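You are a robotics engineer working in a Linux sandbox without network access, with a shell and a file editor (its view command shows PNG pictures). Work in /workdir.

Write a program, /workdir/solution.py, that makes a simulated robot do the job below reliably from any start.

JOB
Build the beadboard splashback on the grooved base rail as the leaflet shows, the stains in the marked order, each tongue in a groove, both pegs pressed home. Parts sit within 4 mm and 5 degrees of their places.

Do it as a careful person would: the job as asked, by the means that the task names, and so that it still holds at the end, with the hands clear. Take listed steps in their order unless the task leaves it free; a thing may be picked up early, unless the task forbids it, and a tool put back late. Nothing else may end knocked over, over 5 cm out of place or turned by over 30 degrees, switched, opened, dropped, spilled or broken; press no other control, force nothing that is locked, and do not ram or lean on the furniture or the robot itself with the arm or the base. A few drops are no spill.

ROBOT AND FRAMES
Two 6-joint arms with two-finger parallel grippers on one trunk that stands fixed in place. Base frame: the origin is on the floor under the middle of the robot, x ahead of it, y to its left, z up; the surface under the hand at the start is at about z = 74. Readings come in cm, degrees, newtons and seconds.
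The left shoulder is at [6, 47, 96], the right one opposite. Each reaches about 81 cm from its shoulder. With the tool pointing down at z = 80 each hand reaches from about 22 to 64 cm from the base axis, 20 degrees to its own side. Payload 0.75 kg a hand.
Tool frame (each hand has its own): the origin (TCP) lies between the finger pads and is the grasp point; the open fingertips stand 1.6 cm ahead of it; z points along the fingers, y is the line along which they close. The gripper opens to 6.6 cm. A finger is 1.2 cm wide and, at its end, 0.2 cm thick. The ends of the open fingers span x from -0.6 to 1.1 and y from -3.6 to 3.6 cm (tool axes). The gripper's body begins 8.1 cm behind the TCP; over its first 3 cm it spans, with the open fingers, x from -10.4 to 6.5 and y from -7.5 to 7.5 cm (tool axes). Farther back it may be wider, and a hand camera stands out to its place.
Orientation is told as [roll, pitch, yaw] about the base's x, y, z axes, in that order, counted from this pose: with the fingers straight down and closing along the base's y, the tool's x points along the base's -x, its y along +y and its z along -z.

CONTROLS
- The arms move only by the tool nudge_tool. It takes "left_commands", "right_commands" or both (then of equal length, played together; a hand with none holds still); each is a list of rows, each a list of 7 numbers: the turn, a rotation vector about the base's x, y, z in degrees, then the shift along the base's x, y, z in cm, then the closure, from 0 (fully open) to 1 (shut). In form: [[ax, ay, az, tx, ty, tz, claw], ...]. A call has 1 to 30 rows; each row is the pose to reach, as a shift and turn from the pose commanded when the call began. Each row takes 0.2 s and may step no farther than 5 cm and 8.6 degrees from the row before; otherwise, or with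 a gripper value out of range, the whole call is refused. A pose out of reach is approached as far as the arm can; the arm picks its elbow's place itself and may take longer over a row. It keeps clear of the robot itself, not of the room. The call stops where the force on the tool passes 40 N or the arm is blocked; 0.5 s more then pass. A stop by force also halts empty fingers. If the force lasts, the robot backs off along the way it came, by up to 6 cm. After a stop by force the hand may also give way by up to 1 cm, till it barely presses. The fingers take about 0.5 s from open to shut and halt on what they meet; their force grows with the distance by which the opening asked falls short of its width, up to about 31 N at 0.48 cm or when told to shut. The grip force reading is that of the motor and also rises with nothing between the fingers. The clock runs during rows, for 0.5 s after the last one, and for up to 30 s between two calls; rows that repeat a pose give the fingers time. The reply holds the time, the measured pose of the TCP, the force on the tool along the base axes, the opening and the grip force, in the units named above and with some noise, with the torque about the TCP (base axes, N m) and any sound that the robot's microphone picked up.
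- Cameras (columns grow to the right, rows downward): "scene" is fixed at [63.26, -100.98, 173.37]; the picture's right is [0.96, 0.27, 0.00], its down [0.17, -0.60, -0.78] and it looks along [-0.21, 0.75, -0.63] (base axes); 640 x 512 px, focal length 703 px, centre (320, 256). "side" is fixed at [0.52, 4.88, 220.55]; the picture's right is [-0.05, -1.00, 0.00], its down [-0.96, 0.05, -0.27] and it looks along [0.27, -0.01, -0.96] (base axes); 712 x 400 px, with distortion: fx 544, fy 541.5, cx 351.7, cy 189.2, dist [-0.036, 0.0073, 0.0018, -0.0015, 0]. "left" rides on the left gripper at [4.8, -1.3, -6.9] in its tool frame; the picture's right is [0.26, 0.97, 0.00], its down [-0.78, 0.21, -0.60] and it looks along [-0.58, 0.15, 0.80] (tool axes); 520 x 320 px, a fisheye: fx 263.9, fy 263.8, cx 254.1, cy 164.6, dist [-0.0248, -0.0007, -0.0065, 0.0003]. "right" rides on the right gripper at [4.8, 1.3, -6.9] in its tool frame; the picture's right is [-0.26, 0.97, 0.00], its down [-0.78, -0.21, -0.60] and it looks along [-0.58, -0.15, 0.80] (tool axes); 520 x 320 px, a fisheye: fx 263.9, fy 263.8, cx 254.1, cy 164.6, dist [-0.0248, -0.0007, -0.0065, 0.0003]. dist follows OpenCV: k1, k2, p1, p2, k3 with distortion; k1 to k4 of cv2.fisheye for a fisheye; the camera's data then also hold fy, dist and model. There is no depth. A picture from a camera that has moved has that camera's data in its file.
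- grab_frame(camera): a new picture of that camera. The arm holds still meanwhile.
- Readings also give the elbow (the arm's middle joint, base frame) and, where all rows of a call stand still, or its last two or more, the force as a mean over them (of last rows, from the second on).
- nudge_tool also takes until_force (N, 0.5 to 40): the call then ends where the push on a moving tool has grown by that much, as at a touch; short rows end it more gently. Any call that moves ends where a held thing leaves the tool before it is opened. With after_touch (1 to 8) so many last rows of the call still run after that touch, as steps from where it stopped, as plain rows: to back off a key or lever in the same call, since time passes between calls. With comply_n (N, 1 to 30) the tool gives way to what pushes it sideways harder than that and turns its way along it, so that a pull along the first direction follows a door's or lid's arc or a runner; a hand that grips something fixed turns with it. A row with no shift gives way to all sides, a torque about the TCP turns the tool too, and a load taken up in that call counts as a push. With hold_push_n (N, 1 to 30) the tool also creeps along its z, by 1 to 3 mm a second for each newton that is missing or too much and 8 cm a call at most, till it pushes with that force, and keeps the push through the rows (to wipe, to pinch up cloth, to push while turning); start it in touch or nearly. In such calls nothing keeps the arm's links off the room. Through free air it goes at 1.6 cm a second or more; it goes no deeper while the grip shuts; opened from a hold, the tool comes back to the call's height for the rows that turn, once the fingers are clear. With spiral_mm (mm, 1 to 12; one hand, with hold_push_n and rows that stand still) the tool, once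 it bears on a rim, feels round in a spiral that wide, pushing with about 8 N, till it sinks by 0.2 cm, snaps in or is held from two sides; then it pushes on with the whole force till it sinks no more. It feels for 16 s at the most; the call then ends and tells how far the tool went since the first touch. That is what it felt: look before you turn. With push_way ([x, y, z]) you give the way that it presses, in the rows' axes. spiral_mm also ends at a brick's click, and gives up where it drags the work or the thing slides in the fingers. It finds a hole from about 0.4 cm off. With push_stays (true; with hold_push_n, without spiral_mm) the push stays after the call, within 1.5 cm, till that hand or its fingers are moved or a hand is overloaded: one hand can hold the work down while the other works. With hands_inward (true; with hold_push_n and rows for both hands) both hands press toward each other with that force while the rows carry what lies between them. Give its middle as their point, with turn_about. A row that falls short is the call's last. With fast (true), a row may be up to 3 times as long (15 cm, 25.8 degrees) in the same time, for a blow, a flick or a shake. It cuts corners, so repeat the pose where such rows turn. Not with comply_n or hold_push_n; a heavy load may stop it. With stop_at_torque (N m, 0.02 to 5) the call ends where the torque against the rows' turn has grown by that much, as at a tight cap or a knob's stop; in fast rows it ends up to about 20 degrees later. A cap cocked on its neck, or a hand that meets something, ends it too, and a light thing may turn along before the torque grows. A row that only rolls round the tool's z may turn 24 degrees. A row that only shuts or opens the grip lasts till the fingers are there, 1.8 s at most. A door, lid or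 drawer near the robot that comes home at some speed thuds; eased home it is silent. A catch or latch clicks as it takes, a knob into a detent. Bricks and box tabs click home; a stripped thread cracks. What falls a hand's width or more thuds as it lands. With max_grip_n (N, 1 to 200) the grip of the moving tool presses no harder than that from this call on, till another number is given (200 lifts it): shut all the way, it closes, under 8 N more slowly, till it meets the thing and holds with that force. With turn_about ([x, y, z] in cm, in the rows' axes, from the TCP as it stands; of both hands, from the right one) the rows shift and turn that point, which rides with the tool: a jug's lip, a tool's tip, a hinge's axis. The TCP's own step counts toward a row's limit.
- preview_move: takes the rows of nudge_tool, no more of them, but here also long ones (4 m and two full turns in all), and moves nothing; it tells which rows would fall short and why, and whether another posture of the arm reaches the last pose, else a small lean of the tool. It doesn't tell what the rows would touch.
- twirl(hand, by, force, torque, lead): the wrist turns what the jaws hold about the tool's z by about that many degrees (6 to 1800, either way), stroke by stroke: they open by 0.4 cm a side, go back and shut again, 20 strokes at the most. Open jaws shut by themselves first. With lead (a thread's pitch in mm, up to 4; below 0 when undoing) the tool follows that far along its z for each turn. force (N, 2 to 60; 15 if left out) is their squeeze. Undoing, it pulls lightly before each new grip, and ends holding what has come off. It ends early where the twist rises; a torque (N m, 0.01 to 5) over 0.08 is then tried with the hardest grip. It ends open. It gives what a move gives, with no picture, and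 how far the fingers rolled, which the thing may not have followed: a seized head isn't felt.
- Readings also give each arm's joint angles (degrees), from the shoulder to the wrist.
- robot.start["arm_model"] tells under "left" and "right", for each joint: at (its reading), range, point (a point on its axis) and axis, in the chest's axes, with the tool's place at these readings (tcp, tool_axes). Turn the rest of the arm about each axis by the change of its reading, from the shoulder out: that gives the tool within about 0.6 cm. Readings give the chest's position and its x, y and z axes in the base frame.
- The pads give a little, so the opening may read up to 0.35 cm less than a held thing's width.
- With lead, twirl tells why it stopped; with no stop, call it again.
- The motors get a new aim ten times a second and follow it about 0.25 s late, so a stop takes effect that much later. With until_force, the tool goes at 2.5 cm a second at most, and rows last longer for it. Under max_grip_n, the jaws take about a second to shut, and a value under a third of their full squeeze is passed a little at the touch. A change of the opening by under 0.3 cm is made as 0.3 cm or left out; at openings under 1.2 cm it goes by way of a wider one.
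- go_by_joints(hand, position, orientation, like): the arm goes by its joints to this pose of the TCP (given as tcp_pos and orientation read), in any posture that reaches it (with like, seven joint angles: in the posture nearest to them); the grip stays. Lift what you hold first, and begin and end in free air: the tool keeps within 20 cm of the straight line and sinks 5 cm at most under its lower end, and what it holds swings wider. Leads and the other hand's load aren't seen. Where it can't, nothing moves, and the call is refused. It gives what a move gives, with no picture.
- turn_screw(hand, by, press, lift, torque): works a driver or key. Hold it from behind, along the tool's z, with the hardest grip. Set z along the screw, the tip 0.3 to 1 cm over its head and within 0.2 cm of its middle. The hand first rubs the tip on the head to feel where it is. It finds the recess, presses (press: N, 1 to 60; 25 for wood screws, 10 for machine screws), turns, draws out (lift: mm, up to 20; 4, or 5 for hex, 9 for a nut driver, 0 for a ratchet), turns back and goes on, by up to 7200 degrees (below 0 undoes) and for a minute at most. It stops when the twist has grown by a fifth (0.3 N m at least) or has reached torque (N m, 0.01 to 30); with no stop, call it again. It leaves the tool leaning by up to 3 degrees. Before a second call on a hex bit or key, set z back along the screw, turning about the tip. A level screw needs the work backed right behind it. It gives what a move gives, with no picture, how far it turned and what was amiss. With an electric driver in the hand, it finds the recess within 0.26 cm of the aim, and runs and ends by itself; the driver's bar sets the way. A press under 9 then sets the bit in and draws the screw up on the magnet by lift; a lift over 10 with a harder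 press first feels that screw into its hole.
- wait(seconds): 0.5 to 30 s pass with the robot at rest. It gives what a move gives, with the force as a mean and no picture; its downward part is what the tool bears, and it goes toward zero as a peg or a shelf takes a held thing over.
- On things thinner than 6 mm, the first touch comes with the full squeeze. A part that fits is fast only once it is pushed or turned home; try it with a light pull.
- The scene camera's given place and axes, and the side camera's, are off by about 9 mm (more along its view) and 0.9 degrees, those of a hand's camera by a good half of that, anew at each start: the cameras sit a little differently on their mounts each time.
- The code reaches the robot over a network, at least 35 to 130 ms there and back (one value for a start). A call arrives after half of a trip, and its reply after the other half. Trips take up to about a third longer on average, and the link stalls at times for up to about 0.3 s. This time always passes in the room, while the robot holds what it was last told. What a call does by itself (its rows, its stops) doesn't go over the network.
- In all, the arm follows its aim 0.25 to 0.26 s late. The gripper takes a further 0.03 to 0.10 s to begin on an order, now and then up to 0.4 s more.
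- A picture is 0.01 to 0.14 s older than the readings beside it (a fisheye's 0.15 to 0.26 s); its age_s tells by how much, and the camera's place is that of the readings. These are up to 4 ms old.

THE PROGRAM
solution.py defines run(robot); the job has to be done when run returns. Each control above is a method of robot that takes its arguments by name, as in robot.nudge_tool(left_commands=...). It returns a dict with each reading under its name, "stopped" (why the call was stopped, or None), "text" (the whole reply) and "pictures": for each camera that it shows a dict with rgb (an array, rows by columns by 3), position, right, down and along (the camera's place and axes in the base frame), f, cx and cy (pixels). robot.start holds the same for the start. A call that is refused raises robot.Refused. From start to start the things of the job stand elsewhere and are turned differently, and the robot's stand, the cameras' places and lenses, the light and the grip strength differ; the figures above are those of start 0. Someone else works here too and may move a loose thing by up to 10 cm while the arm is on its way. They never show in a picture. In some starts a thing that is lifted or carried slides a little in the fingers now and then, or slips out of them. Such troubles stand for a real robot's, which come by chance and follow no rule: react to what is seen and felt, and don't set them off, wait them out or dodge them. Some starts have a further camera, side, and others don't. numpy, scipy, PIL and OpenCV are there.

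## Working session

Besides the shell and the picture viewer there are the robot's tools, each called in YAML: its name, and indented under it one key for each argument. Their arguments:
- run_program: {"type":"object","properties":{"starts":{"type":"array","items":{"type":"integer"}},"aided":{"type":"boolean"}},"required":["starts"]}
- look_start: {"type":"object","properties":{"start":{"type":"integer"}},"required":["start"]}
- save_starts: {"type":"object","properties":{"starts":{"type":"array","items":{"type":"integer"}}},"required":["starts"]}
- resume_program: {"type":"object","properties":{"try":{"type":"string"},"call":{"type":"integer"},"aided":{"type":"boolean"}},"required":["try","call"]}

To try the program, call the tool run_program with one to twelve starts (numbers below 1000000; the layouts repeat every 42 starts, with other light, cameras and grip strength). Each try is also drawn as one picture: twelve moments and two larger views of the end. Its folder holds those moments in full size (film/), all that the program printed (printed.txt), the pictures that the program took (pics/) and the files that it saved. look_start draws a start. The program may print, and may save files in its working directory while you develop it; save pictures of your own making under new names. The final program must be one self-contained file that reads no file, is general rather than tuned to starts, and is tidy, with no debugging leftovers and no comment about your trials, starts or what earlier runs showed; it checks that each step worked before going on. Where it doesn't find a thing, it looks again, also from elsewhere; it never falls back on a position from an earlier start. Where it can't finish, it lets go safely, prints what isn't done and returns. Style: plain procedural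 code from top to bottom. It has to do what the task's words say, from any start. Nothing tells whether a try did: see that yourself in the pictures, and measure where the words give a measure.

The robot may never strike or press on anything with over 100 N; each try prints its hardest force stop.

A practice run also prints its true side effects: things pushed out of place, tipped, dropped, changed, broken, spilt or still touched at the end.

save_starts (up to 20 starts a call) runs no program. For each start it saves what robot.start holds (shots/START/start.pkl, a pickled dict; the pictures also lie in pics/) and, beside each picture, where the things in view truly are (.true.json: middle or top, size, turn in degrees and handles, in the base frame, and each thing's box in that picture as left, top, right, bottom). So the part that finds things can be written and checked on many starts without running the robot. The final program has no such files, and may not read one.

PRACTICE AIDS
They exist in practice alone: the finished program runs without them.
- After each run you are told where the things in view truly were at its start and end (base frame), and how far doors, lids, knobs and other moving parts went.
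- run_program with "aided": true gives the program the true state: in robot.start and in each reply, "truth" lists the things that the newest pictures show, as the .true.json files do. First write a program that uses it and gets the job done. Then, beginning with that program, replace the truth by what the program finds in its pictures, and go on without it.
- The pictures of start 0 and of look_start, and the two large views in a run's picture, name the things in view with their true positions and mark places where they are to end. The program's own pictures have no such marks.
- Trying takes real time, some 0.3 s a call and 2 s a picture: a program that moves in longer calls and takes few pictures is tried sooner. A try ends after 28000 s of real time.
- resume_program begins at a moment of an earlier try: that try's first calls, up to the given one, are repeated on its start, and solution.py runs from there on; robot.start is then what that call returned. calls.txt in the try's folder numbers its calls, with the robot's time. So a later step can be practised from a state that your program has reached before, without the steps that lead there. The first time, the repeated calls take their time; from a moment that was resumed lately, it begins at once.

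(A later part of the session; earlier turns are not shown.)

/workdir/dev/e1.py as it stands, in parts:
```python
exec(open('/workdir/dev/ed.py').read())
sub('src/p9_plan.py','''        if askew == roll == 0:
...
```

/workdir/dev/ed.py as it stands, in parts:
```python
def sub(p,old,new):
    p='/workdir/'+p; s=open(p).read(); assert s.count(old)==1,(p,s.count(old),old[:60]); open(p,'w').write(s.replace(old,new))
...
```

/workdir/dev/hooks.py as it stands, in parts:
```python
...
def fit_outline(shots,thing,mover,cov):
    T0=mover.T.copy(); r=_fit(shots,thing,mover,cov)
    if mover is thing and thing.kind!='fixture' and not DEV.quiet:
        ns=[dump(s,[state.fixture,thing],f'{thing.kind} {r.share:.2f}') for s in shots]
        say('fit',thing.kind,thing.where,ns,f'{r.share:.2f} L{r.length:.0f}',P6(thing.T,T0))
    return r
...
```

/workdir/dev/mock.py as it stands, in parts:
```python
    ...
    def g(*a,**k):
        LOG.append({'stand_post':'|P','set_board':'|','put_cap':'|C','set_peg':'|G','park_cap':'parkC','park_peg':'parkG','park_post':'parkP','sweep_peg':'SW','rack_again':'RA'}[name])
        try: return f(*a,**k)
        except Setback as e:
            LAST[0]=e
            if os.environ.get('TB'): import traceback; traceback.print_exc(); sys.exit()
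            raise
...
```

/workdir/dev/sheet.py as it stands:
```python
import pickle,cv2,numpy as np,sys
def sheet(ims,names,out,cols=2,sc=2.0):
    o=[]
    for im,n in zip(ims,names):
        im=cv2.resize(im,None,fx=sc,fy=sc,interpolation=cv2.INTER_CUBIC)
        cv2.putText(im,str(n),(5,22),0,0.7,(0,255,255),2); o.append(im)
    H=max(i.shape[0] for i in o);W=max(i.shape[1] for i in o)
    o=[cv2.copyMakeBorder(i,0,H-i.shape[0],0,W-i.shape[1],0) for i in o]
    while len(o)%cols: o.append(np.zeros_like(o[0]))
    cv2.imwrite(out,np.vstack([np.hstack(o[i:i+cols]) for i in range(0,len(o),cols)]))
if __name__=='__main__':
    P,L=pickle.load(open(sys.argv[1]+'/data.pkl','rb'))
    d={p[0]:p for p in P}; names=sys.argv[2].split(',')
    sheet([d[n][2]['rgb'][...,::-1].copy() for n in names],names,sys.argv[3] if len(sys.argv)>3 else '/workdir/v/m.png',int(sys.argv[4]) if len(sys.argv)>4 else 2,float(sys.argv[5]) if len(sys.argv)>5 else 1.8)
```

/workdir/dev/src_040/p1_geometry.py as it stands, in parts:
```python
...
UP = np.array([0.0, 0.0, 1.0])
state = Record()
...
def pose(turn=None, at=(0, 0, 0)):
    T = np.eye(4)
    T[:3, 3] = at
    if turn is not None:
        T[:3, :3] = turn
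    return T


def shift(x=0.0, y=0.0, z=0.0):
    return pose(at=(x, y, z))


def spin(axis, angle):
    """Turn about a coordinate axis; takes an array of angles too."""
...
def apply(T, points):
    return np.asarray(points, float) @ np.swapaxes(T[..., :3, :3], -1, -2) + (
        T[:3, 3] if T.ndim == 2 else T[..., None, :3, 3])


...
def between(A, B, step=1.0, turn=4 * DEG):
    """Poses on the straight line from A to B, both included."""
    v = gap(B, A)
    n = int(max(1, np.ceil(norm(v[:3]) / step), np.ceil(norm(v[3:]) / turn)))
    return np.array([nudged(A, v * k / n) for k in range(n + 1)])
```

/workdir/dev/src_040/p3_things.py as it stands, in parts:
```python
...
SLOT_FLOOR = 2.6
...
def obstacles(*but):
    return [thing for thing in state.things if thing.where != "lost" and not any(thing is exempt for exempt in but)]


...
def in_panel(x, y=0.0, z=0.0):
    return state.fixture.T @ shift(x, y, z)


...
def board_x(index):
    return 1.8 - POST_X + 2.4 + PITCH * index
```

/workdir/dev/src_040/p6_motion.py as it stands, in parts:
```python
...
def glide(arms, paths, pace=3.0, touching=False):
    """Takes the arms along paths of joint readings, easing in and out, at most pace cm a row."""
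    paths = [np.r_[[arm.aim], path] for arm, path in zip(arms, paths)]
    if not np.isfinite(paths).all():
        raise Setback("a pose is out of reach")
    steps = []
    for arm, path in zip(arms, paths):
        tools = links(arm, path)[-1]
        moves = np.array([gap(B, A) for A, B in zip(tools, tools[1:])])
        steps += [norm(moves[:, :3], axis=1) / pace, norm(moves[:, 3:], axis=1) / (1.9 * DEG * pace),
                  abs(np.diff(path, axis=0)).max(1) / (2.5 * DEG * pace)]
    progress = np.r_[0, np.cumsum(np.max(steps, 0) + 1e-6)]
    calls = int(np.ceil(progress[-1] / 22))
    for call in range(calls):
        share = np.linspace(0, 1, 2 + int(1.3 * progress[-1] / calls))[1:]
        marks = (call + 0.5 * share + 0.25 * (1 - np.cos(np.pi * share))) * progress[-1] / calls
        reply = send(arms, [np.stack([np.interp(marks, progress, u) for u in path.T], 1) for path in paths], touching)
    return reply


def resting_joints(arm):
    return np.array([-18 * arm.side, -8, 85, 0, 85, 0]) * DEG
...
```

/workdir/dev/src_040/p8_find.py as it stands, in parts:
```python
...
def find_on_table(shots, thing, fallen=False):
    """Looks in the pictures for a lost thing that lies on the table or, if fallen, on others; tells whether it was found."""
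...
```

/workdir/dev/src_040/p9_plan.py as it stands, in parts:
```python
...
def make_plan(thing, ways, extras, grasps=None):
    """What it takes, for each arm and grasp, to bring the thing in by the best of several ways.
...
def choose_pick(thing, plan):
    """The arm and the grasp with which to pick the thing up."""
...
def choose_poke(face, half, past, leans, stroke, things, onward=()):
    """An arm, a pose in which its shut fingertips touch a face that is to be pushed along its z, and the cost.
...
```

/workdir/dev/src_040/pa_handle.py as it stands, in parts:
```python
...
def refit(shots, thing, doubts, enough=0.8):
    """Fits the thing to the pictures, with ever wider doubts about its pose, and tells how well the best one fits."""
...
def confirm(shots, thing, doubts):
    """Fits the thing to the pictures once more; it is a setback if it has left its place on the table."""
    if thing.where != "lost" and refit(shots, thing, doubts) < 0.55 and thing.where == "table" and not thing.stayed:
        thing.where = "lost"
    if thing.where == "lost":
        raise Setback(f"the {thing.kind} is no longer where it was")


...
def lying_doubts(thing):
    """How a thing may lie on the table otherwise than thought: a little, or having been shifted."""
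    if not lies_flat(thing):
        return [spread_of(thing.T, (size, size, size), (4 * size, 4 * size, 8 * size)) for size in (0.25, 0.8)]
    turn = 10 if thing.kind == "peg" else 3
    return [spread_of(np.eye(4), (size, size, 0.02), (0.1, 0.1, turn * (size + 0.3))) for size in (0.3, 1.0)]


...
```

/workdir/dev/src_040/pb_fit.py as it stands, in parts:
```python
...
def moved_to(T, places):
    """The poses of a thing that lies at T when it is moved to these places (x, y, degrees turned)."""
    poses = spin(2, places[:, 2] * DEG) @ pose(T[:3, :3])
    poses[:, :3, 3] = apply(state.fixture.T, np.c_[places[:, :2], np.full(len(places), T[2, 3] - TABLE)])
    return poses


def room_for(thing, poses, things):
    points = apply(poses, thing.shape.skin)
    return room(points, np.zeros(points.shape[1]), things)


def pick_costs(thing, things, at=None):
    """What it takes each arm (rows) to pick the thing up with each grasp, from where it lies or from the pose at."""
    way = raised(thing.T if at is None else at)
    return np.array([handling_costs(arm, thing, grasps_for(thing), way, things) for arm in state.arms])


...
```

View /workdir/v/m.png

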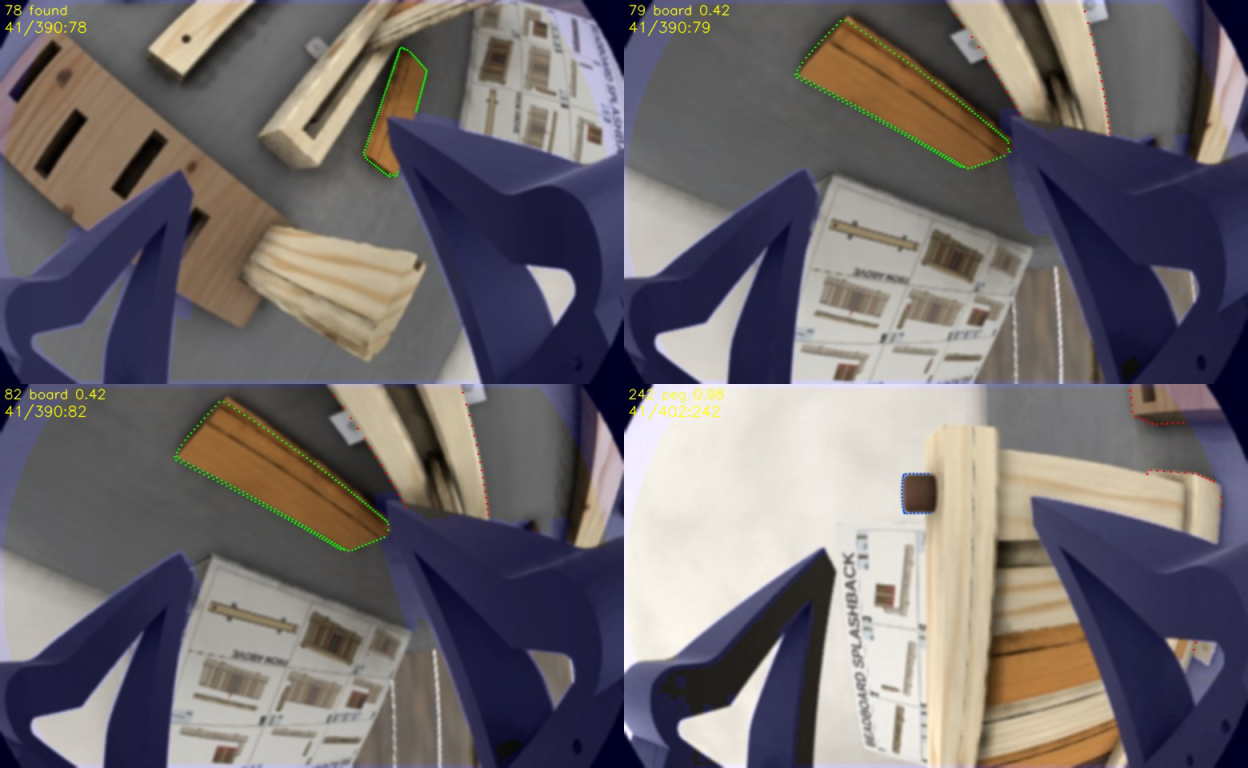

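```bash
cd /workdir; cat dev/mock.py | head -70; cat > dev/t91.py <<'E'
exec(open('dev/common.py').read())
s,shots,k=pickle.load(open('runs/041_start390/search078.pkl','rb')); vars(state).update(vars(s))
shots=[Record(**x) for x in shots]; b=state.things[k]
print(find_on_table(shots,b,True),apply(inv(state.fixture.T),b.T[:3,3]),(inv(state.fixture.T)@b.T)[:3,:3])
print([(t.kind,apply(inv(state.fixture.T),t.T[:3,3]).round(0).tolist()) for t in state.things if t.where not in('panel',)])
for flip in (0,1):
    b.T=b.T@spin(2,np.pi)
    print('fit',fit_outline(shots,b,b,lying_doubts(b)[0]).share,'x axis',(inv(state.fixture.T)@b.T)[:3,0])
    pc=pick_costs(b,obstacles(b)); print('pick',pc.min(1),np.isfinite(pc).sum(1))
    goal=in_panel(board_x(8),0,SLOT_FLOOR+8); gaps=[1.4,3]
    ways=[np.array([goal@shift(sp+x,0,h) for x,h in((0,-.1),(0,.9),(0,2.3),(1,5))]) for sp in gaps]
    try: a,g=choose_pick(b,make_plan(b,ways,.15*np.array(gaps))); print(a.name,g.thickness,g.G[:3,3])
    except Setback as e: print(e)
E
time python3 dev/t91.py
```

```text
exec(open('/workdir/dev/common.py').read())
import os
LOG=[]; N=Record(calls=0,shots=0)
def send(arms,paths,touching=False):
    N.calls+=1
    for a,p in zip(arms,paths):
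        if not np.isfinite(p).all(): raise Setback('a pose is out of reach')
        assert len(p)<=30
        a.joints=a.aim=p[-1]
        a.width=a.opening if a.opening>0 else (a.want if a.want else 0)
        if a.opening>0: a.want=None
    for a in state.arms:
        if a.held: a.held.T=tool_pose(a)@a.grip
    return {'stopped':None}
_close=close_on
def close_on(arms,thing,grasps,d):
    global set_fingers
    sf=set_fingers
    def f(ar,o):
        for a,g in zip(arms,grasps): a.want=g.thickness-.1
        sf(ar,o)
    set_fingers=f
    try: _close(arms,thing,grasps,d)
    finally: set_fingers=sf
    LOG.append(''.join(a.name[0] for a in arms))
def take_shot(arm): N.shots+=1; return Record(joints=arm.joints)
def refit(*a,**k): return 1
def fit_at_seat(*a): return 1
def find_hole(s,n): return n[:3,3]
def measure_peg(*a): pass
def groove_shade(s,t): return 1
def find_ends(*a): pass
def search(thing):
    if thing.kind=='peg' and thing.T[2,3]>80:
        T=thing.T; w=N.way; d=unit(w[1,:3,3]-w[2,:3,3]); n=T[:3,1]*np.sign(T[:3,1]@d); c=T[:3,3]+1.4*n
        if n@d<.9: c=T[:3,3]-2.4*T[:3,0]+2*n
        thing.T=shift(c[0],c[1],74.8)@spin(2,np.random.uniform(0,6.28))@LYING; LOG.append(f'sw{apply(inv(state.fixture.T),c)[:2].round()}')
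    thing.where='table'
_ho=hold_over
def hold_over(arm,way): N.way=way; _ho(arm,way)
def take_stock(): return 'bare honey bare honey walnut walnut honey bare honey bare'.split()
_rec=recover
def recover(afresh): LOG.append('!'+str(LAST[0])[:45]+'!'); _rec(afresh)
LAST=[None]
def wrap(name):
    f=globals()[name]
    def g(*a,**k):
        LOG.append({'stand_post':'|P','set_board':'|','put_cap':'|C','set_peg':'|G','park_cap':'parkC','park_peg':'parkG','park_post':'parkP','sweep_peg':'SW','rack_again':'RA'}[name])
        try: return f(*a,**k)
        except Setback as e:
            LAST[0]=e
            if os.environ.get('TB'): import traceback; traceback.print_exc(); sys.exit()
            raise
    globals()[name]=g
for n in('stand_post','set_board','put_cap','set_peg','park_cap','park_post','park_peg','sweep_peg','rack_again'): wrap(n)
_li=lower_in
def lower_in(arm,way,*a):
    if arm.held.kind=='board' and not a:
        g=((inv(state.fixture.T)@way[0])[0,3]-board_x(sum(b.where=='panel' for b in things_of('board'))))
        if g>2: LOG.append(f'g{g:.0f}')
    _li(arm,way,*a)
class R: Refused=KeyError
def peg_axis_fix(s):
    rs=np.random.default_rng(s+int(os.environ.get('SEED',0)))
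    for p in things_of('peg'): p.T=shift(*p.T[:3,3])@spin(2,rs.uniform(0,6.28))@LYING
    l=[x for x in truth_of(s) if x['name']=='leaflet']
    for c in('scene','left','right'):
        l+=[x for x in json.load(open(f'/workdir/shots/{s}/pics/000_{c}.true.json'))['things'] if x['name']=='leaflet']
    if l: add_thing('leaflet',shift(*l[0]['centre'][:2],74)@spin(2,l[0]['yaw']*DEG)@shift(y=-9.65)@spin(0,-30*DEG),'fixed')
def all_truth(s):
True [12.    8.4   0.63] [[ 0.17  0.01  0.98]
 [-0.98 -0.02  0.17]
 [ 0.02 -1.    0.01]]
[('board', [12.0, 8.0, 1.0]), ('leaflet', [-13.0, 17.0, 0.0]), ('peg', [-3.0, -6.0, 1.0]), ('fixture', [0.0, 0.0, 0.0]), ('cap', [1.0, -14.0, 1.0]), ('peg', [14.0, -26.0, 1.0]), ('grooved post', [16.0, -21.0, 1.0]), ('board', [34.0, 3.0, 8.0])]
fit 0.4647627404662098 x axis [-0.14  0.99 -0.02]
pick [inf inf] [0 0]
no grasp brings the board to its place
fit 0.8461883631515609 x axis [ 0.17 -0.98  0.02]
pick [inf inf] [0 0]
no grasp brings the board to its place
real	0m57.008s
user	0m58.996s
sys	0m0.427s
```

```bash
cd /workdir; cat > dev/t92.py <<'E'
exec(open('dev/common.py').read())
s,shots,k=pickle.load(open('runs/041_start390/search078.pkl','rb')); vars(state).update(vars(s))
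b=state.things[k]; b.where='table'
b.T=state.fixture.T@pose(Rotation.from_matrix([[.17,0,.98],[-.98,0,.17],[0,-1,0]]).as_matrix(),(12,8.4,.6))
things,centre=obstacles(b),b.T[:3,3]
here=apply(inv(state.fixture.T),centre)*(1,1,0)
t0=time.time()
for dy in (-3,0,3):
    row=[]
    for dx in range(0,31,3):
        spot=moved_to(b.T,(here+(dx,dy,0))[None])[0]
        row.append((dx,round(room_for(b,between(b.T,spot),things).min(),1),round(pick_costs(b,things,spot).min(),1)))
    print(dy,[(a,float(c),float(d)) for a,c,d in row])
print(time.time()-t0)
for along in (0,3,6):
  for dx in (9,15,21,27):
    top=apply(b.T,(0,0,along))+.6*UP; move=dx*state.fixture.T[:3,0]; t0=time.time()
    arm,T,c=choose_poke(shift(*top)@spin(0,np.pi),(2,2),0,(0,20,35,50,65),3,things,(move/2,move))
    print(along,dx,arm.name,round(c,2),T[:3,2],round(time.time()-t0,1))
E
time OMP_NUM_THREADS=1 python3 dev/t92.py
```

```text
-3 [(0, -0.5, inf), (3, -0.5, inf), (6, -0.5, inf), (9, -0.5, inf), (12, -0.5, inf), (15, -0.8, inf), (18, -0.8, inf), (21, -1.0, inf), (24, -1.2, inf), (27, -1.2, inf), (30, -1.2, 1.9)]
0 [(0, 2.5, inf), (3, 2.5, inf), (6, 2.5, inf), (9, 2.5, inf), (12, 2.5, inf), (15, 2.0, inf), (18, 1.4, inf), (21, 0.9, inf), (24, 0.5, inf), (27, -0.0, 3.4), (30, -0.0, 2.5)]
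3 [(0, 2.5, inf), (3, 2.5, inf), (6, 2.5, inf), (9, 2.5, inf), (12, 2.5, inf), (15, 2.5, inf), (18, 2.5, inf), (21, 2.5, inf), (24, 2.5, inf), (27, 2.5, inf), (30, 2.5, inf)]
0.8993165493011475
0 9 left inf [ 0. -0. -1.] 0.2
0 15 left inf [ 0. -0. -1.] 0.1
0 21 left inf [ 0. -0. -1.] 0.1
0 27 left inf [ 0. -0. -1.] 0.1
3 9 left inf [ 0. -0. -1.] 0.2
3 15 left inf [ 0. -0. -1.] 0.2
3 21 left inf [ 0. -0. -1.] 0.2
3 27 left inf [ 0. -0. -1.] 0.2
6 9 left inf [ 0. -0. -1.] 0.2
6 15 left inf [ 0. -0. -1.] 0.2
6 21 left inf [ 0. -0. -1.] 0.2
6 27 left inf [ 0. -0. -1.] 0.2
real	0m3.536s
user	0m3.345s
sys	0m0.183s
```

```bash
cd /workdir; python3 - <<'E'
exec(open('dev/ed.py').read())
sub('src/pa_handle.py','''    if thing.where != "lost" and refit(shots, thing, doubts) < 0.55 and thing.where == "table" and not thing.stayed:
        thing.where = "lost"
''','''    before = thing.T
    if thing.where != "lost" and refit(shots, thing, doubts) < 0.55 and thing.where == "table" and not thing.stayed:
        thing.T, thing.where = before, "lost"
''')
sub('src/p6_motion.py','''for path in paths], touching)
    return reply
''','''for path in paths], touching)
        if reply["stopped"]:
            break
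    return reply
''')
E
cat src/p*.py > solution.py; python3 -m py_compile solution.py; diff dev/final_040.py solution.py; cp solution.py dev/final_042.py; OMP_NUM_THREADS=1 timeout 200 python3 dev/mock.py 0
```

```text
841a842,843
>         if reply["stopped"]:
>             break
1551a1554
>     before = thing.T
1553c1556
<         thing.where = "lost"
---
>         thing.T, thing.where = before, "lost"
0 (0, 0) OK parkG l parkG r|P r l|l|l|l|r|l g3|r|r|r|l r g3|r|P l r|C lr|G l|G r 438 91 72s 258
```

run_program:
  starts: [421,431,432,433,443,444,448,452,454,456,458,461]

```text
start 421: the program ran to its end; ended at 1831 s after 726 calls; force stops 0; side effects: none; picture: runs/042_start421/film.png
truly, at the start (base frame, cm): bare pine board middle [51.6, 38.1, 82.5], turned -90.0 degrees; honey pine board middle [34.8, -30.5, 82.5], turned -90.0 degrees; bare pine board middle [57.2, -30.5, 82.5], turned -90.0 degrees; honey pine board middle [34.8, 40.5, 82.5], turned -90.0 degrees; walnut pine board middle [46.0, 40.5, 82.5], turned -90.0 degrees; walnut pine board middle [51.6, -32.9, 82.5], turned -90.0 degrees; honey pine board middle [40.4, -32.9, 82.5], turned -90.0 degrees; bare pine board middle [40.4, 38.1, 82.5], turned -90.0 degrees; honey pine board middle [57.2, 40.5, 82.5], turned -90.0 degrees; bare pine board middle [46.0, -30.5, 82.5], turned -90.0 degrees; tongued post middle [39.2, 7.1, 75.3], turned -177.0 degrees; grooved post middle [33.7, -13.1, 75.3], turned -14.0 degrees; cap rail middle [47.5, 1.6, 75.1], turned -87.0 degrees; locking peg middle [59.0, 0.4, 74.8], turned 84.0 degrees; locking peg middle [36.3, 25.4, 74.8], turned -135.0 degrees
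truly, at the end (base frame, cm): bare pine board middle [54.5, 14.9, 84.6], turned -90.0 degrees; honey pine board middle [54.5, 10.5, 84.6], turned -90.0 degrees; bare pine board middle [54.5, -15.9, 84.6], turned -90.0 degrees; honey pine board middle [54.5, 19.3, 84.6], turned -90.0 degrees; walnut pine board middle [54.5, 6.1, 84.6], turned -90.0 degrees; walnut pine board middle [54.5, 1.7, 84.6], turned -90.0 degrees; honey pine board middle [54.5, -2.7, 84.6], turned -90.0 degrees; bare pine board middle [54.5, 23.7, 84.6], turned -90.0 degrees; honey pine board middle [54.5, -11.5, 84.6], turned -90.0 degrees; bare pine board middle [54.5, -7.1, 84.6], turned -90.0 degrees; tongued post middle [54.5, 27.7, 83.8], turned -90.0 degrees; grooved post middle [54.5, -19.9, 83.8], turned -91.0 degrees; cap rail middle [54.5, 3.9, 92.7], turned -90.0 degrees; locking peg middle [54.5, -19.9, 93.1], turned -66.0 degrees; locking peg middle [54.5, 27.9, 93.1], turned 147.0 degrees
The splashback is built.

start 431: the program ran to its end; ended at 2257 s after 963 calls; force stops 0; side effects: none; picture: runs/042_start431/film.png
truly, at the start (base frame, cm): bare pine board middle [51.6, 38.1, 82.5], turned -90.0 degrees; honey pine board middle [34.8, -30.5, 82.5], turned -90.0 degrees; bare pine board middle [57.2, -30.5, 82.5], turned -90.0 degrees; honey pine board middle [34.8, 40.5, 82.5], turned -90.0 degrees; walnut pine board middle [46.0, 40.5, 82.5], turned -90.0 degrees; walnut pine board middle [51.6, -32.9, 82.5], turned -90.0 degrees; honey pine board middle [40.4, -32.9, 82.5], turned -90.0 degrees; bare pine board middle [40.4, 38.1, 82.5], turned -90.0 degrees; honey pine board middle [57.2, 40.5, 82.5], turned -90.0 degrees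; bare pine board middle [46.0, -30.5, 82.5], turned -90.0 degrees; tongued post middle [37.3, 19.9, 75.3], turned 179.0 degrees; grooved post middle [33.4, -14.5, 75.3], turned 17.0 degrees; cap rail middle [46.1, 6.0, 75.1], turned -85.0 degrees; locking peg middle [63.5, 28.7, 74.8], turned 58.0 degrees; locking peg middle [63.1, 13.3, 74.8], turned -164.0 degrees
truly, at the end (base frame, cm): bare pine board middle [54.5, 14.9, 84.6], turned -90.0 degrees; honey pine board middle [54.5, 10.5, 84.6], turned -90.0 degrees; bare pine board middle [54.5, -15.9, 84.6], turned -90.0 degrees; honey pine board middle [54.5, 19.3, 84.6], turned -90.0 degrees; walnut pine board middle [54.5, 6.1, 84.6], turned -90.0 degrees; walnut pine board middle [54.5, 1.7, 84.6], turned -90.0 degrees; honey pine board middle [54.5, -2.7, 84.6], turned -90.0 degrees; bare pine board middle [54.5, 23.7, 84.6], turned -90.0 degrees; honey pine board middle [54.5, -11.5, 84.6], turned -90.0 degrees; bare pine board middle [54.5, -7.1, 84.6], turned -90.0 degrees; tongued post middle [54.5, 27.7, 83.8], turned -90.0 degrees; grooved post middle [54.5, -20.0, 83.8], turned -90.0 degrees; cap rail middle [54.5, 4.0, 92.7], turned -90.0 degrees; locking peg middle [54.5, 27.9, 93.1], turned 82.0 degrees; locking peg middle [54.5, -20.0, 93.1], turned 102.0 degrees
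The splashback is built.

start 432: the program ran to its end; ended at 1407 s after 621 calls; force stops 2, the hardest at 52 N; side effects: none; picture: runs/042_start432/film.png
truly, at the start (base frame, cm): bare pine board middle [51.6, 43.1, 82.5], turned -90.0 degrees; honey pine board middle [34.8, -25.5, 82.5], turned -90.0 degrees; bare pine board middle [57.2, -25.5, 82.5], turned -90.0 degrees; honey pine board middle [34.8, 45.5, 82.5], turned -90.0 degrees; walnut pine board middle [46.0, 45.5, 82.5], turned -90.0 degrees; walnut pine board middle [51.6, -27.9, 82.5], turned -90.0 degrees; honey pine board middle [40.4, -27.9, 82.5], turned -90.0 degrees; bare pine board middle [40.4, 43.1, 82.5], turned -90.0 degrees; honey pine board middle [57.2, 45.5, 82.5], turned -90.0 degrees; bare pine board middle [46.0, -25.5, 82.5], turned -90.0 degrees; tongued post middle [31.1, 28.8, 75.3], turned 175.0 degrees; grooved post middle [33.5, -7.1, 75.3], turned 0.0 degrees; cap rail middle [41.0, 7.9, 75.1], turned -87.0 degrees; locking peg middle [48.3, 11.5, 74.8], turned 137.0 degrees; locking peg middle [28.9, -5.3, 74.8], turned 158.0 degrees
truly, at the end (base frame, cm): bare pine board middle [54.5, 19.9, 84.6], turned -90.0 degrees; honey pine board middle [54.5, 15.5, 84.6], turned -90.0 degrees; bare pine board middle [54.5, -11.0, 84.6], turned -90.0 degrees; honey pine board middle [54.5, 24.3, 84.6], turned -90.0 degrees; walnut pine board middle [54.5, 11.1, 84.6], turned -90.0 degrees; walnut pine board middle [54.5, 6.7, 84.6], turned -90.0 degrees; honey pine board middle [54.5, 2.3, 84.6], turned -90.0 degrees; bare pine board middle [54.5, 28.7, 84.6], turned -90.0 degrees; honey pine board middle [54.5, -6.5, 84.6], turned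 -90.0 degrees; bare pine board middle [54.5, -2.1, 84.6], turned -90.0 degrees; tongued post middle [54.5, 32.7, 83.8], turned -90.0 degrees; grooved post middle [54.5, -14.9, 83.8], turned -90.0 degrees; cap rail middle [54.5, 9.0, 92.7], turned -90.0 degrees; locking peg middle [54.5, 33.0, 93.1], turned 111.0 degrees; locking peg middle [54.5, -14.9, 93.1], turned 156.0 degrees
The splashback is built.

start 433: the program ran to its end; ended at 1985 s after 872 calls; force stops 0; side effects: none; picture: runs/042_start433/film.png
truly, at the start (base frame, cm): bare pine board middle [51.6, 38.1, 82.5], turned -90.0 degrees; honey pine board middle [34.8, -30.5, 82.5], turned -90.0 degrees; bare pine board middle [57.2, -30.5, 82.5], turned -90.0 degrees; honey pine board middle [34.8, 40.5, 82.5], turned -90.0 degrees; walnut pine board middle [46.0, 40.5, 82.5], turned -90.0 degrees; walnut pine board middle [51.6, -32.9, 82.5], turned -90.0 degrees; honey pine board middle [40.4, -32.9, 82.5], turned -90.0 degrees; bare pine board middle [40.4, 38.1, 82.5], turned -90.0 degrees; honey pine board middle [57.2, 40.5, 82.5], turned -90.0 degrees; bare pine board middle [46.0, -30.5, 82.5], turned -90.0 degrees; tongued post middle [31.0, 19.3, 75.3], turned 179.0 degrees; grooved post middle [32.4, -14.2, 75.3], turned -2.0 degrees; cap rail middle [43.3, 2.8, 75.1], turned -98.0 degrees; locking peg middle [51.2, -5.1, 74.8], turned 89.0 degrees; locking peg middle [31.1, -26.7, 74.8], turned 23.0 degrees; leaflet middle [74.8, 11.5, 87.3], turned -78.0 degrees
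truly, at the end (base frame, cm): bare pine board middle [54.5, 14.9, 84.6], turned -90.0 degrees; honey pine board middle [54.5, 10.5, 84.6], turned -90.0 degrees; bare pine board middle [54.5, -15.9, 84.6], turned -90.0 degrees; honey pine board middle [54.5, 19.3, 84.6], turned -90.0 degrees; walnut pine board middle [54.5, 6.1, 84.6], turned -90.0 degrees; walnut pine board middle [54.5, 1.7, 84.6], turned -90.0 degrees; honey pine board middle [54.5, -2.7, 84.6], turned -90.0 degrees; bare pine board middle [54.5, 23.7, 84.6], turned -90.0 degrees; honey pine board middle [54.5, -11.5, 84.6], turned -90.0 degrees; bare pine board middle [54.5, -7.1, 84.6], turned -90.0 degrees; tongued post middle [54.5, 27.7, 83.8], turned -90.0 degrees; grooved post middle [54.5, -19.9, 83.8], turned -90.0 degrees; cap rail middle [54.5, 4.0, 92.7], turned -90.0 degrees; locking peg middle [54.5, 28.0, 93.1], turned -110.0 degrees; locking peg middle [54.5, -19.9, 93.1], turned 151.0 degrees
The splashback is built.

start 443: the program ran to its end; ended at 1481 s after 615 calls; force stops 0; side effects: none; picture: runs/042_start443/film.png
truly, at the start (base frame, cm): bare pine board middle [46.6, 28.1, 82.5], turned -90.0 degrees; honey pine board middle [29.8, -40.5, 82.5], turned -90.0 degrees; bare pine board middle [52.2, -40.5, 82.5], turned -90.0 degrees; honey pine board middle [29.8, 30.5, 82.5], turned -90.0 degrees; walnut pine board middle [41.0, 30.5, 82.5], turned -90.0 degrees; walnut pine board middle [46.6, -42.9, 82.5], turned -90.0 degrees; honey pine board middle [35.4, -42.9, 82.5], turned -90.0 degrees; bare pine board middle [35.4, 28.1, 82.5], turned -90.0 degrees; honey pine board middle [52.2, 30.5, 82.5], turned -90.0 degrees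; bare pine board middle [41.0, -40.5, 82.5], turned -90.0 degrees; tongued post middle [26.8, 13.9, 75.3], turned -179.0 degrees; grooved post middle [28.4, -19.4, 75.3], turned 0.0 degrees; cap rail middle [35.3, -4.5, 75.1], turned 93.0 degrees; locking peg middle [42.1, -15.0, 74.8], turned 172.0 degrees; locking peg middle [56.6, -14.4, 74.8], turned 156.0 degrees
truly, at the end (base frame, cm): bare pine board middle [49.5, 4.9, 84.6], turned -90.0 degrees; honey pine board middle [49.5, 0.5, 84.6], turned -90.0 degrees; bare pine board middle [49.5, -26.0, 84.6], turned -90.0 degrees; honey pine board middle [49.5, 9.3, 84.6], turned -90.0 degrees; walnut pine board middle [49.5, -3.9, 84.6], turned -90.0 degrees; walnut pine board middle [49.5, -8.3, 84.6], turned -90.0 degrees; honey pine board middle [49.5, -12.7, 84.6], turned -90.0 degrees; bare pine board middle [49.5, 13.7, 84.6], turned -90.0 degrees; honey pine board middle [49.5, -21.6, 84.6], turned -90.0 degrees; bare pine board middle [49.5, -17.1, 84.6], turned -90.0 degrees; tongued post middle [49.5, 17.7, 83.8], turned -90.0 degrees; grooved post middle [49.5, -29.9, 83.8], turned -90.0 degrees; cap rail middle [49.5, -6.0, 92.7], turned 90.0 degrees; locking peg middle [49.5, -29.9, 93.1], turned 143.0 degrees; locking peg middle [49.5, 17.9, 93.2], turned -154.0 degrees
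The splashback is built.

start 444: the program ran to its end; ended at 2236 s after 897 calls; force stops 4, the hardest at 46 N; side effects: none; picture: runs/042_start444/film.png
truly, at the start (base frame, cm): bare pine board middle [56.6, 38.1, 82.5], turned -90.0 degrees; honey pine board middle [39.8, -30.5, 82.5], turned -90.0 degrees; bare pine board middle [62.2, -30.5, 82.5], turned -90.0 degrees; honey pine board middle [39.8, 40.5, 82.5], turned -90.0 degrees; walnut pine board middle [51.0, 40.5, 82.5], turned -90.0 degrees; walnut pine board middle [56.6, -32.9, 82.5], turned -90.0 degrees; honey pine board middle [45.4, -32.9, 82.5], turned -90.0 degrees; bare pine board middle [45.4, 38.1, 82.5], turned -90.0 degrees; honey pine board middle [62.2, 40.5, 82.5], turned -90.0 degrees; bare pine board middle [51.0, -30.5, 82.5], turned -90.0 degrees; tongued post middle [36.7, 21.1, 75.3], turned -180.0 degrees; grooved post middle [36.7, -15.1, 75.3], turned -13.0 degrees; cap rail middle [46.9, 5.6, 75.1], turned -94.0 degrees; locking peg middle [66.9, 16.1, 74.8], turned -107.0 degrees; locking peg middle [53.3, -12.8, 74.8], turned 177.0 degrees
truly, at the end (base frame, cm): bare pine board middle [59.5, 14.9, 84.6], turned -90.0 degrees; honey pine board middle [59.5, 10.5, 84.6], turned -90.0 degrees; bare pine board middle [59.5, -15.9, 84.6], turned -90.0 degrees; honey pine board middle [59.5, 19.3, 84.6], turned -90.0 degrees; walnut pine board middle [59.5, 6.1, 84.6], turned -90.0 degrees; walnut pine board middle [59.5, 1.7, 84.6], turned -90.0 degrees; honey pine board middle [59.5, -2.7, 84.6], turned -90.0 degrees; bare pine board middle [59.5, 23.7, 84.6], turned -90.0 degrees; honey pine board middle [59.5, -11.5, 84.6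], turned -90.0 degrees; bare pine board middle [59.5, -7.1, 84.6], turned -90.0 degrees; tongued post middle [59.5, 27.7, 83.8], turned -90.0 degrees; grooved post middle [59.5, -19.9, 83.8], turned -90.0 degrees; cap rail middle [59.5, 4.0, 92.7], turned -90.0 degrees; locking peg middle [59.5, 28.0, 93.1], turned -11.0 degrees; locking peg middle [59.5, -19.9, 93.1], turned -79.0 degrees
The splashback is built.

start 448: the program ran to its end; ended at 1660 s after 656 calls; force stops 0; side effects: none; picture: runs/042_start448/film.png
truly, at the start (base frame, cm): bare pine board middle [51.6, 28.1, 82.5], turned -90.0 degrees; honey pine board middle [34.8, -40.5, 82.5], turned -90.0 degrees; bare pine board middle [57.2, -40.5, 82.5], turned -90.0 degrees; honey pine board middle [34.8, 30.5, 82.5], turned -90.0 degrees; walnut pine board middle [46.0, 30.5, 82.5], turned -90.0 degrees; walnut pine board middle [51.6, -42.9, 82.5], turned -90.0 degrees; honey pine board middle [40.4, -42.9, 82.5], turned -90.0 degrees; bare pine board middle [40.4, 28.1, 82.5], turned -90.0 degrees; honey pine board middle [57.2, 30.5, 82.5], turned -90.0 degrees; bare pine board middle [46.0, -40.5, 82.5], turned -90.0 degrees; tongued post middle [31.7, 11.4, 75.3], turned -170.0 degrees; grooved post middle [32.4, -22.0, 75.3], turned -7.0 degrees; cap rail middle [39.9, -6.5, 75.1], turned -93.0 degrees; locking peg middle [57.8, -17.1, 74.8], turned 146.0 degrees; locking peg middle [47.5, -6.3, 74.8], turned 135.0 degrees
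truly, at the end (base frame, cm): bare pine board middle [54.5, 4.9, 84.6], turned -90.0 degrees; honey pine board middle [54.5, 0.5, 84.6], turned -90.0 degrees; bare pine board middle [54.5, -25.9, 84.6], turned -90.0 degrees; honey pine board middle [54.5, 9.3, 84.6], turned -90.0 degrees; walnut pine board middle [54.5, -3.9, 84.6], turned -90.0 degrees; walnut pine board middle [54.5, -8.3, 84.6], turned -90.0 degrees; honey pine board middle [54.5, -12.7, 84.6], turned -90.0 degrees; bare pine board middle [54.5, 13.7, 84.6], turned -90.0 degrees; honey pine board middle [54.5, -21.5, 84.6], turned -90.0 degrees; bare pine board middle [54.5, -17.1, 84.6], turned -90.0 degrees; tongued post middle [54.5, 17.7, 83.8], turned -90.0 degrees; grooved post middle [54.5, -29.9, 83.8], turned -90.0 degrees; cap rail middle [54.5, -6.0, 92.7], turned -90.0 degrees; locking peg middle [54.5, -29.9, 93.1], turned -165.0 degrees; locking peg middle [54.5, 18.0, 93.2], turned 180.0 degrees
The splashback is built.

start 452: the program ran to its end; ended at 1783 s after 697 calls; force stops 4, the hardest at 53 N; side effects: none; picture: runs/042_start452/film.png
truly, at the start (base frame, cm): bare pine board middle [56.6, 43.1, 82.5], turned -90.0 degrees; honey pine board middle [39.8, -25.5, 82.5], turned -90.0 degrees; bare pine board middle [62.2, -25.5, 82.5], turned -90.0 degrees; honey pine board middle [39.8, 45.5, 82.5], turned -90.0 degrees; walnut pine board middle [51.0, 45.5, 82.5], turned -90.0 degrees; walnut pine board middle [56.6, -27.9, 82.5], turned -90.0 degrees; honey pine board middle [45.4, -27.9, 82.5], turned -90.0 degrees; bare pine board middle [45.4, 43.1, 82.5], turned -90.0 degrees; honey pine board middle [62.2, 45.5, 82.5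], turned -90.0 degrees; bare pine board middle [51.0, -25.5, 82.5], turned -90.0 degrees; tongued post middle [37.6, 28.5, 75.3], turned -175.0 degrees; grooved post middle [35.0, -6.0, 75.3], turned -1.0 degrees; cap rail middle [48.6, 7.8, 75.1], turned 97.0 degrees; locking peg middle [68.4, 27.9, 74.8], turned 117.0 degrees; locking peg middle [34.1, 11.9, 74.8], turned 176.0 degrees
truly, at the end (base frame, cm): bare pine board middle [59.5, 19.9, 84.6], turned -90.0 degrees; honey pine board middle [59.5, 15.5, 84.6], turned -90.0 degrees; bare pine board middle [59.5, -11.0, 84.6], turned -90.0 degrees; honey pine board middle [59.5, 24.3, 84.6], turned -90.0 degrees; walnut pine board middle [59.5, 11.1, 84.6], turned -90.0 degrees; walnut pine board middle [59.5, 6.7, 84.6], turned -90.0 degrees; honey pine board middle [59.5, 2.3, 84.6], turned -90.0 degrees; bare pine board middle [59.5, 28.7, 84.6], turned -90.0 degrees; honey pine board middle [59.5, -6.5, 84.6], turned -90.0 degrees; bare pine board middle [59.5, -2.1, 84.6], turned -90.0 degrees; tongued post middle [59.5, 32.7, 83.8], turned -90.0 degrees; grooved post middle [59.5, -14.9, 83.8], turned -90.0 degrees; cap rail middle [59.5, 9.0, 92.7], turned 90.0 degrees; locking peg middle [59.5, 32.9, 93.1], turned 149.0 degrees; locking peg middle [59.5, -14.9, 93.2], turned 160.0 degrees
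The splashback is built.

start 454: the program ran to its end; ended at 1811 s after 788 calls; force stops 0; side effects: none; picture: runs/042_start454/film.png
truly, at the start (base frame, cm): bare pine board middle [51.6, 38.1, 82.5], turned -90.0 degrees; honey pine board middle [34.8, -30.5, 82.5], turned -90.0 degrees; bare pine board middle [57.2, -30.5, 82.5], turned -90.0 degrees; honey pine board middle [34.8, 40.5, 82.5], turned -90.0 degrees; walnut pine board middle [46.0, 40.5, 82.5], turned -90.0 degrees; walnut pine board middle [51.6, -32.9, 82.5], turned -90.0 degrees; honey pine board middle [40.4, -32.9, 82.5], turned -90.0 degrees; bare pine board middle [40.4, 38.1, 82.5], turned -90.0 degrees; honey pine board middle [57.2, 40.5, 82.5], turned -90.0 degrees; bare pine board middle [46.0, -30.5, 82.5], turned -90.0 degrees; tongued post middle [31.2, 20.7, 75.3], turned 175.0 degrees; grooved post middle [31.2, -11.3, 75.3], turned -2.0 degrees; cap rail middle [41.3, 1.2, 75.1], turned -85.0 degrees; locking peg middle [48.8, 26.3, 74.8], turned 18.0 degrees; locking peg middle [65.9, -10.4, 74.8], turned 36.0 degrees
truly, at the end (base frame, cm): bare pine board middle [54.5, 14.9, 84.6], turned -90.0 degrees; honey pine board middle [54.5, 10.5, 84.6], turned -90.0 degrees; bare pine board middle [54.5, -15.9, 84.6], turned -90.0 degrees; honey pine board middle [54.5, 19.3, 84.6], turned -90.0 degrees; walnut pine board middle [54.5, 6.1, 84.6], turned -90.0 degrees; walnut pine board middle [54.5, 1.7, 84.6], turned -90.0 degrees; honey pine board middle [54.5, -2.7, 84.6], turned -90.0 degrees; bare pine board middle [54.5, 23.7, 84.6], turned -90.0 degrees; honey pine board middle [54.5, -11.5, 84.6], turned -90.0 degrees; bare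 pine board middle [54.5, -7.1, 84.6], turned -90.0 degrees; tongued post middle [54.5, 27.7, 83.8], turned -90.0 degrees; grooved post middle [54.5, -19.9, 83.8], turned -90.0 degrees; cap rail middle [54.5, 4.0, 92.7], turned -90.0 degrees; locking peg middle [54.5, 28.0, 93.1], turned 112.0 degrees; locking peg middle [54.5, -19.9, 93.1], turned -91.0 degrees
The splashback is built.

start 456: the program ran to its end; ended at 1947 s after 774 calls; force stops 0; side effects: none; picture: runs/042_start456/film.png
truly, at the start (base frame, cm): bare pine board middle [51.6, 38.1, 82.5], turned -90.0 degrees; honey pine board middle [34.8, -30.5, 82.5], turned -90.0 degrees; bare pine board middle [57.2, -30.5, 82.5], turned -90.0 degrees; honey pine board middle [34.8, 40.5, 82.5], turned -90.0 degrees; walnut pine board middle [46.0, 40.5, 82.5], turned -90.0 degrees; walnut pine board middle [51.6, -32.9, 82.5], turned -90.0 degrees; honey pine board middle [40.4, -32.9, 82.5], turned -90.0 degrees; bare pine board middle [40.4, 38.1, 82.5], turned -90.0 degrees; honey pine board middle [57.2, 40.5, 82.5], turned -90.0 degrees; bare pine board middle [46.0, -30.5, 82.5], turned -90.0 degrees; tongued post middle [35.1, 24.8, 75.3], turned 162.0 degrees; grooved post middle [31.3, -13.7, 75.3], turned 4.0 degrees; cap rail middle [44.4, 2.6, 75.1], turned -92.0 degrees; locking peg middle [61.4, -1.4, 74.8], turned 109.0 degrees; locking peg middle [61.9, -11.6, 74.8], turned 175.0 degrees
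truly, at the end (base frame, cm): bare pine board middle [54.5, 14.9, 84.6], turned -90.0 degrees; honey pine board middle [54.5, 10.5, 84.6], turned -90.0 degrees; bare pine board middle [54.5, -15.9, 84.6], turned -90.0 degrees; honey pine board middle [54.5, 19.3, 84.6], turned -90.0 degrees; walnut pine board middle [54.5, 6.1, 84.6], turned -90.0 degrees; walnut pine board middle [54.5, 1.7, 84.6], turned -90.0 degrees; honey pine board middle [54.5, -2.7, 84.6], turned -90.0 degrees; bare pine board middle [54.5, 23.7, 84.6], turned -90.0 degrees; honey pine board middle [54.5, -11.5, 84.6], turned -90.0 degrees; bare pine board middle [54.5, -7.1, 84.6], turned -90.0 degrees; tongued post middle [54.5, 27.7, 83.8], turned -90.0 degrees; grooved post middle [54.5, -19.9, 83.8], turned -90.0 degrees; cap rail middle [54.5, 4.0, 92.7], turned -90.0 degrees; locking peg middle [54.5, 28.0, 93.1], turned 131.0 degrees; locking peg middle [54.5, -19.9, 93.1], turned -149.0 degrees
The splashback is built.

start 458: the program ran to its end; ended at 2026 s after 696 calls; force stops 0; side effects: none; picture: runs/042_start458/film.png
truly, at the start (base frame, cm): bare pine board middle [51.6, 38.1, 82.5], turned -90.0 degrees; honey pine board middle [34.8, -30.5, 82.5], turned -90.0 degrees; bare pine board middle [57.2, -30.5, 82.5], turned -90.0 degrees; honey pine board middle [34.8, 40.5, 82.5], turned -90.0 degrees; walnut pine board middle [46.0, 40.5, 82.5], turned -90.0 degrees; walnut pine board middle [51.6, -32.9, 82.5], turned -90.0 degrees; honey pine board middle [40.4, -32.9, 82.5], turned -90.0 degrees; bare pine board middle [40.4, 38.1, 82.5], turned -90.0 degrees; honey pine board middle [57.2, 40.5, 82.5], turned -90.0 degrees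; bare pine board middle [46.0, -30.5, 82.5], turned -90.0 degrees; tongued post middle [31.4, 25.6, 75.3], turned -177.0 degrees; grooved post middle [33.0, -15.3, 75.3], turned 4.0 degrees; cap rail middle [43.7, 2.7, 75.1], turned -100.0 degrees; locking peg middle [58.0, 8.0, 74.8], turned -17.0 degrees; locking peg middle [58.2, 13.9, 74.8], turned 2.0 degrees
truly, at the end (base frame, cm): bare pine board middle [54.5, 14.9, 84.6], turned -90.0 degrees; honey pine board middle [54.5, 10.5, 84.6], turned -90.0 degrees; bare pine board middle [57.2, -30.5, 82.5], turned -90.0 degrees; honey pine board middle [54.5, 19.3, 84.6], turned -91.0 degrees; walnut pine board middle [54.5, 6.1, 84.6], turned -90.0 degrees; walnut pine board middle [54.5, 1.7, 84.6], turned -90.0 degrees; honey pine board middle [54.5, -2.7, 84.6], turned -90.0 degrees; bare pine board middle [54.5, 23.7, 84.6], turned -91.0 degrees; honey pine board middle [51.5, -24.7, 75.5], turned 90.0 degrees; bare pine board middle [54.5, -7.1, 84.6], turned -90.0 degrees; tongued post middle [54.5, 27.7, 83.8], turned -90.0 degrees; grooved post middle [33.0, -15.3, 75.3], turned 4.0 degrees; cap rail middle [42.9, 7.2, 75.1], turned -93.0 degrees; locking peg middle [36.5, -4.0, 74.8], turned 89.0 degrees; locking peg middle [36.7, 16.3, 74.8], turned -34.0 degrees
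Not done: board 9, board 10, right post, cap, left peg, right peg (the board lies where no hand can take it).

start 461: the program ran to its end; ended at 1761 s after 726 calls; force stops 1, the hardest at 48 N; side effects: none; picture: runs/042_start461/film.png
truly, at the start (base frame, cm): bare pine board middle [46.6, 43.1, 82.5], turned -90.0 degrees; honey pine board middle [29.8, -25.5, 82.5], turned -90.0 degrees; bare pine board middle [52.2, -25.5, 82.5], turned -90.0 degrees; honey pine board middle [29.8, 45.5, 82.5], turned -90.0 degrees; walnut pine board middle [41.0, 45.5, 82.5], turned -90.0 degrees; walnut pine board middle [46.6, -27.9, 82.5], turned -90.0 degrees; honey pine board middle [35.4, -27.9, 82.5], turned -90.0 degrees; bare pine board middle [35.4, 43.1, 82.5], turned -90.0 degrees; honey pine board middle [52.2, 45.5, 82.5], turned -90.0 degrees; bare pine board middle [41.0, -25.5, 82.5], turned -90.0 degrees; tongued post middle [31.5, 27.9, 75.3], turned -153.0 degrees; grooved post middle [35.4, -8.9, 75.3], turned -12.0 degrees; cap rail middle [61.6, 22.1, 75.1], turned 86.0 degrees; locking peg middle [41.2, 33.8, 74.8], turned 120.0 degrees; locking peg middle [54.7, 17.4, 74.8], turned 17.0 degrees
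truly, at the end (base frame, cm): bare pine board middle [49.5, 19.9, 84.6], turned -90.0 degrees; honey pine board middle [49.5, 15.5, 84.6], turned -90.0 degrees; bare pine board middle [49.5, -11.0, 84.6], turned -90.0 degrees; honey pine board middle [49.5, 24.3, 84.6], turned -90.0 degrees; walnut pine board middle [49.5, 11.1, 84.6], turned -90.0 degrees; walnut pine board middle [49.5, 6.7, 84.6], turned -90.0 degrees; honey pine board middle [49.5, 2.3, 84.6], turned -90.0 degrees; bare pine board middle [49.5, 28.7, 84.6], turned -90.0 degrees; honey pine board middle [49.5, -6.5, 84.6], turned -90.0 degrees; bare pine board middle [49.5, -2.1, 84.6], turned -90.0 degrees; tongued post middle [49.5, 32.7, 83.8], turned -90.0 degrees; grooved post middle [49.5, -14.9, 83.8], turned -90.0 degrees; cap rail middle [49.5, 9.0, 92.7], turned 90.0 degrees; locking peg middle [49.5, 32.9, 93.1], turned -114.0 degrees; locking peg middle [49.5, -14.9, 93.1], turned -159.0 degrees
The splashback is built.
```

```bash
cd /workdir; cmp solution.py dev/final_042.py && cmp solution.py runs/042_start458/solution.py && echo same; ls runs/042_start458/pics/*.png | wc -l; python3 - <<'E'
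import glob,cv2,numpy as np,re
calls={int(l.split()[0]):float(l.split()[1]) for l in open('runs/042_start458/calls.txt')}
fs=sorted(glob.glob('runs/042_start458/pics/*.png'))
print([(f.split('/')[-1][:-4],int(calls.get(int(f.split('/')[-1][:3]),0))) for f in fs if int(f.split('/')[-1][:3])>480])
E
```

```text
same
166
[('481_right', 1290), ('483_left', 1296), ('488_left', 1305), ('501_right', 1328), ('507_left', 1351), ('514_left', 1376), ('517_right', 1383), ('522_right', 1394), ('536_right', 1425), ('540_right', 1442), ('546_right', 1467), ('549_left', 1471), ('554_left', 1483), ('567_right', 1510), ('572_right', 1530), ('578_right', 1552), ('580_left', 1553), ('586_left', 1573), ('598_right', 1602), ('604_right', 1620), ('610_right', 1636), ('613_left', 1657), ('618_left', 1674), ('631_right', 1743), ('637_left', 1762), ('645_left', 1799), ('647_right', 1806), ('651_right', 1819), ('664_right', 1887), ('666_right', 1899), ('669_right', 1905), ('672_right', 1926), ('676_right', 1942), ('678_right', 1948), ('680_right', 1955), ('682_right', 1970), ('686_right', 1986), ('688_right', 1992), ('690_right', 1999), ('693_right', 2013), ('695_right', 2023), ('698_right', 0), ('700_right', 0), ('702_right', 0), ('704_right', 0), ('708_right', 0), ('710_right', 0), ('712_right', 0), ('715_right', 0), ('719_right', 0), ('721_right', 0), ('723_right', 0), ('725_right', 0), ('729_right', 0), ('731_right', 0), ('733_right', 0), ('735_right', 0), ('740_right', 0), ('742_right', 0), ('744_right', 0), ('746_right', 0), ('750_right', 0), ('752_right', 0), ('754_right', 0), ('756_right', 0)]
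```

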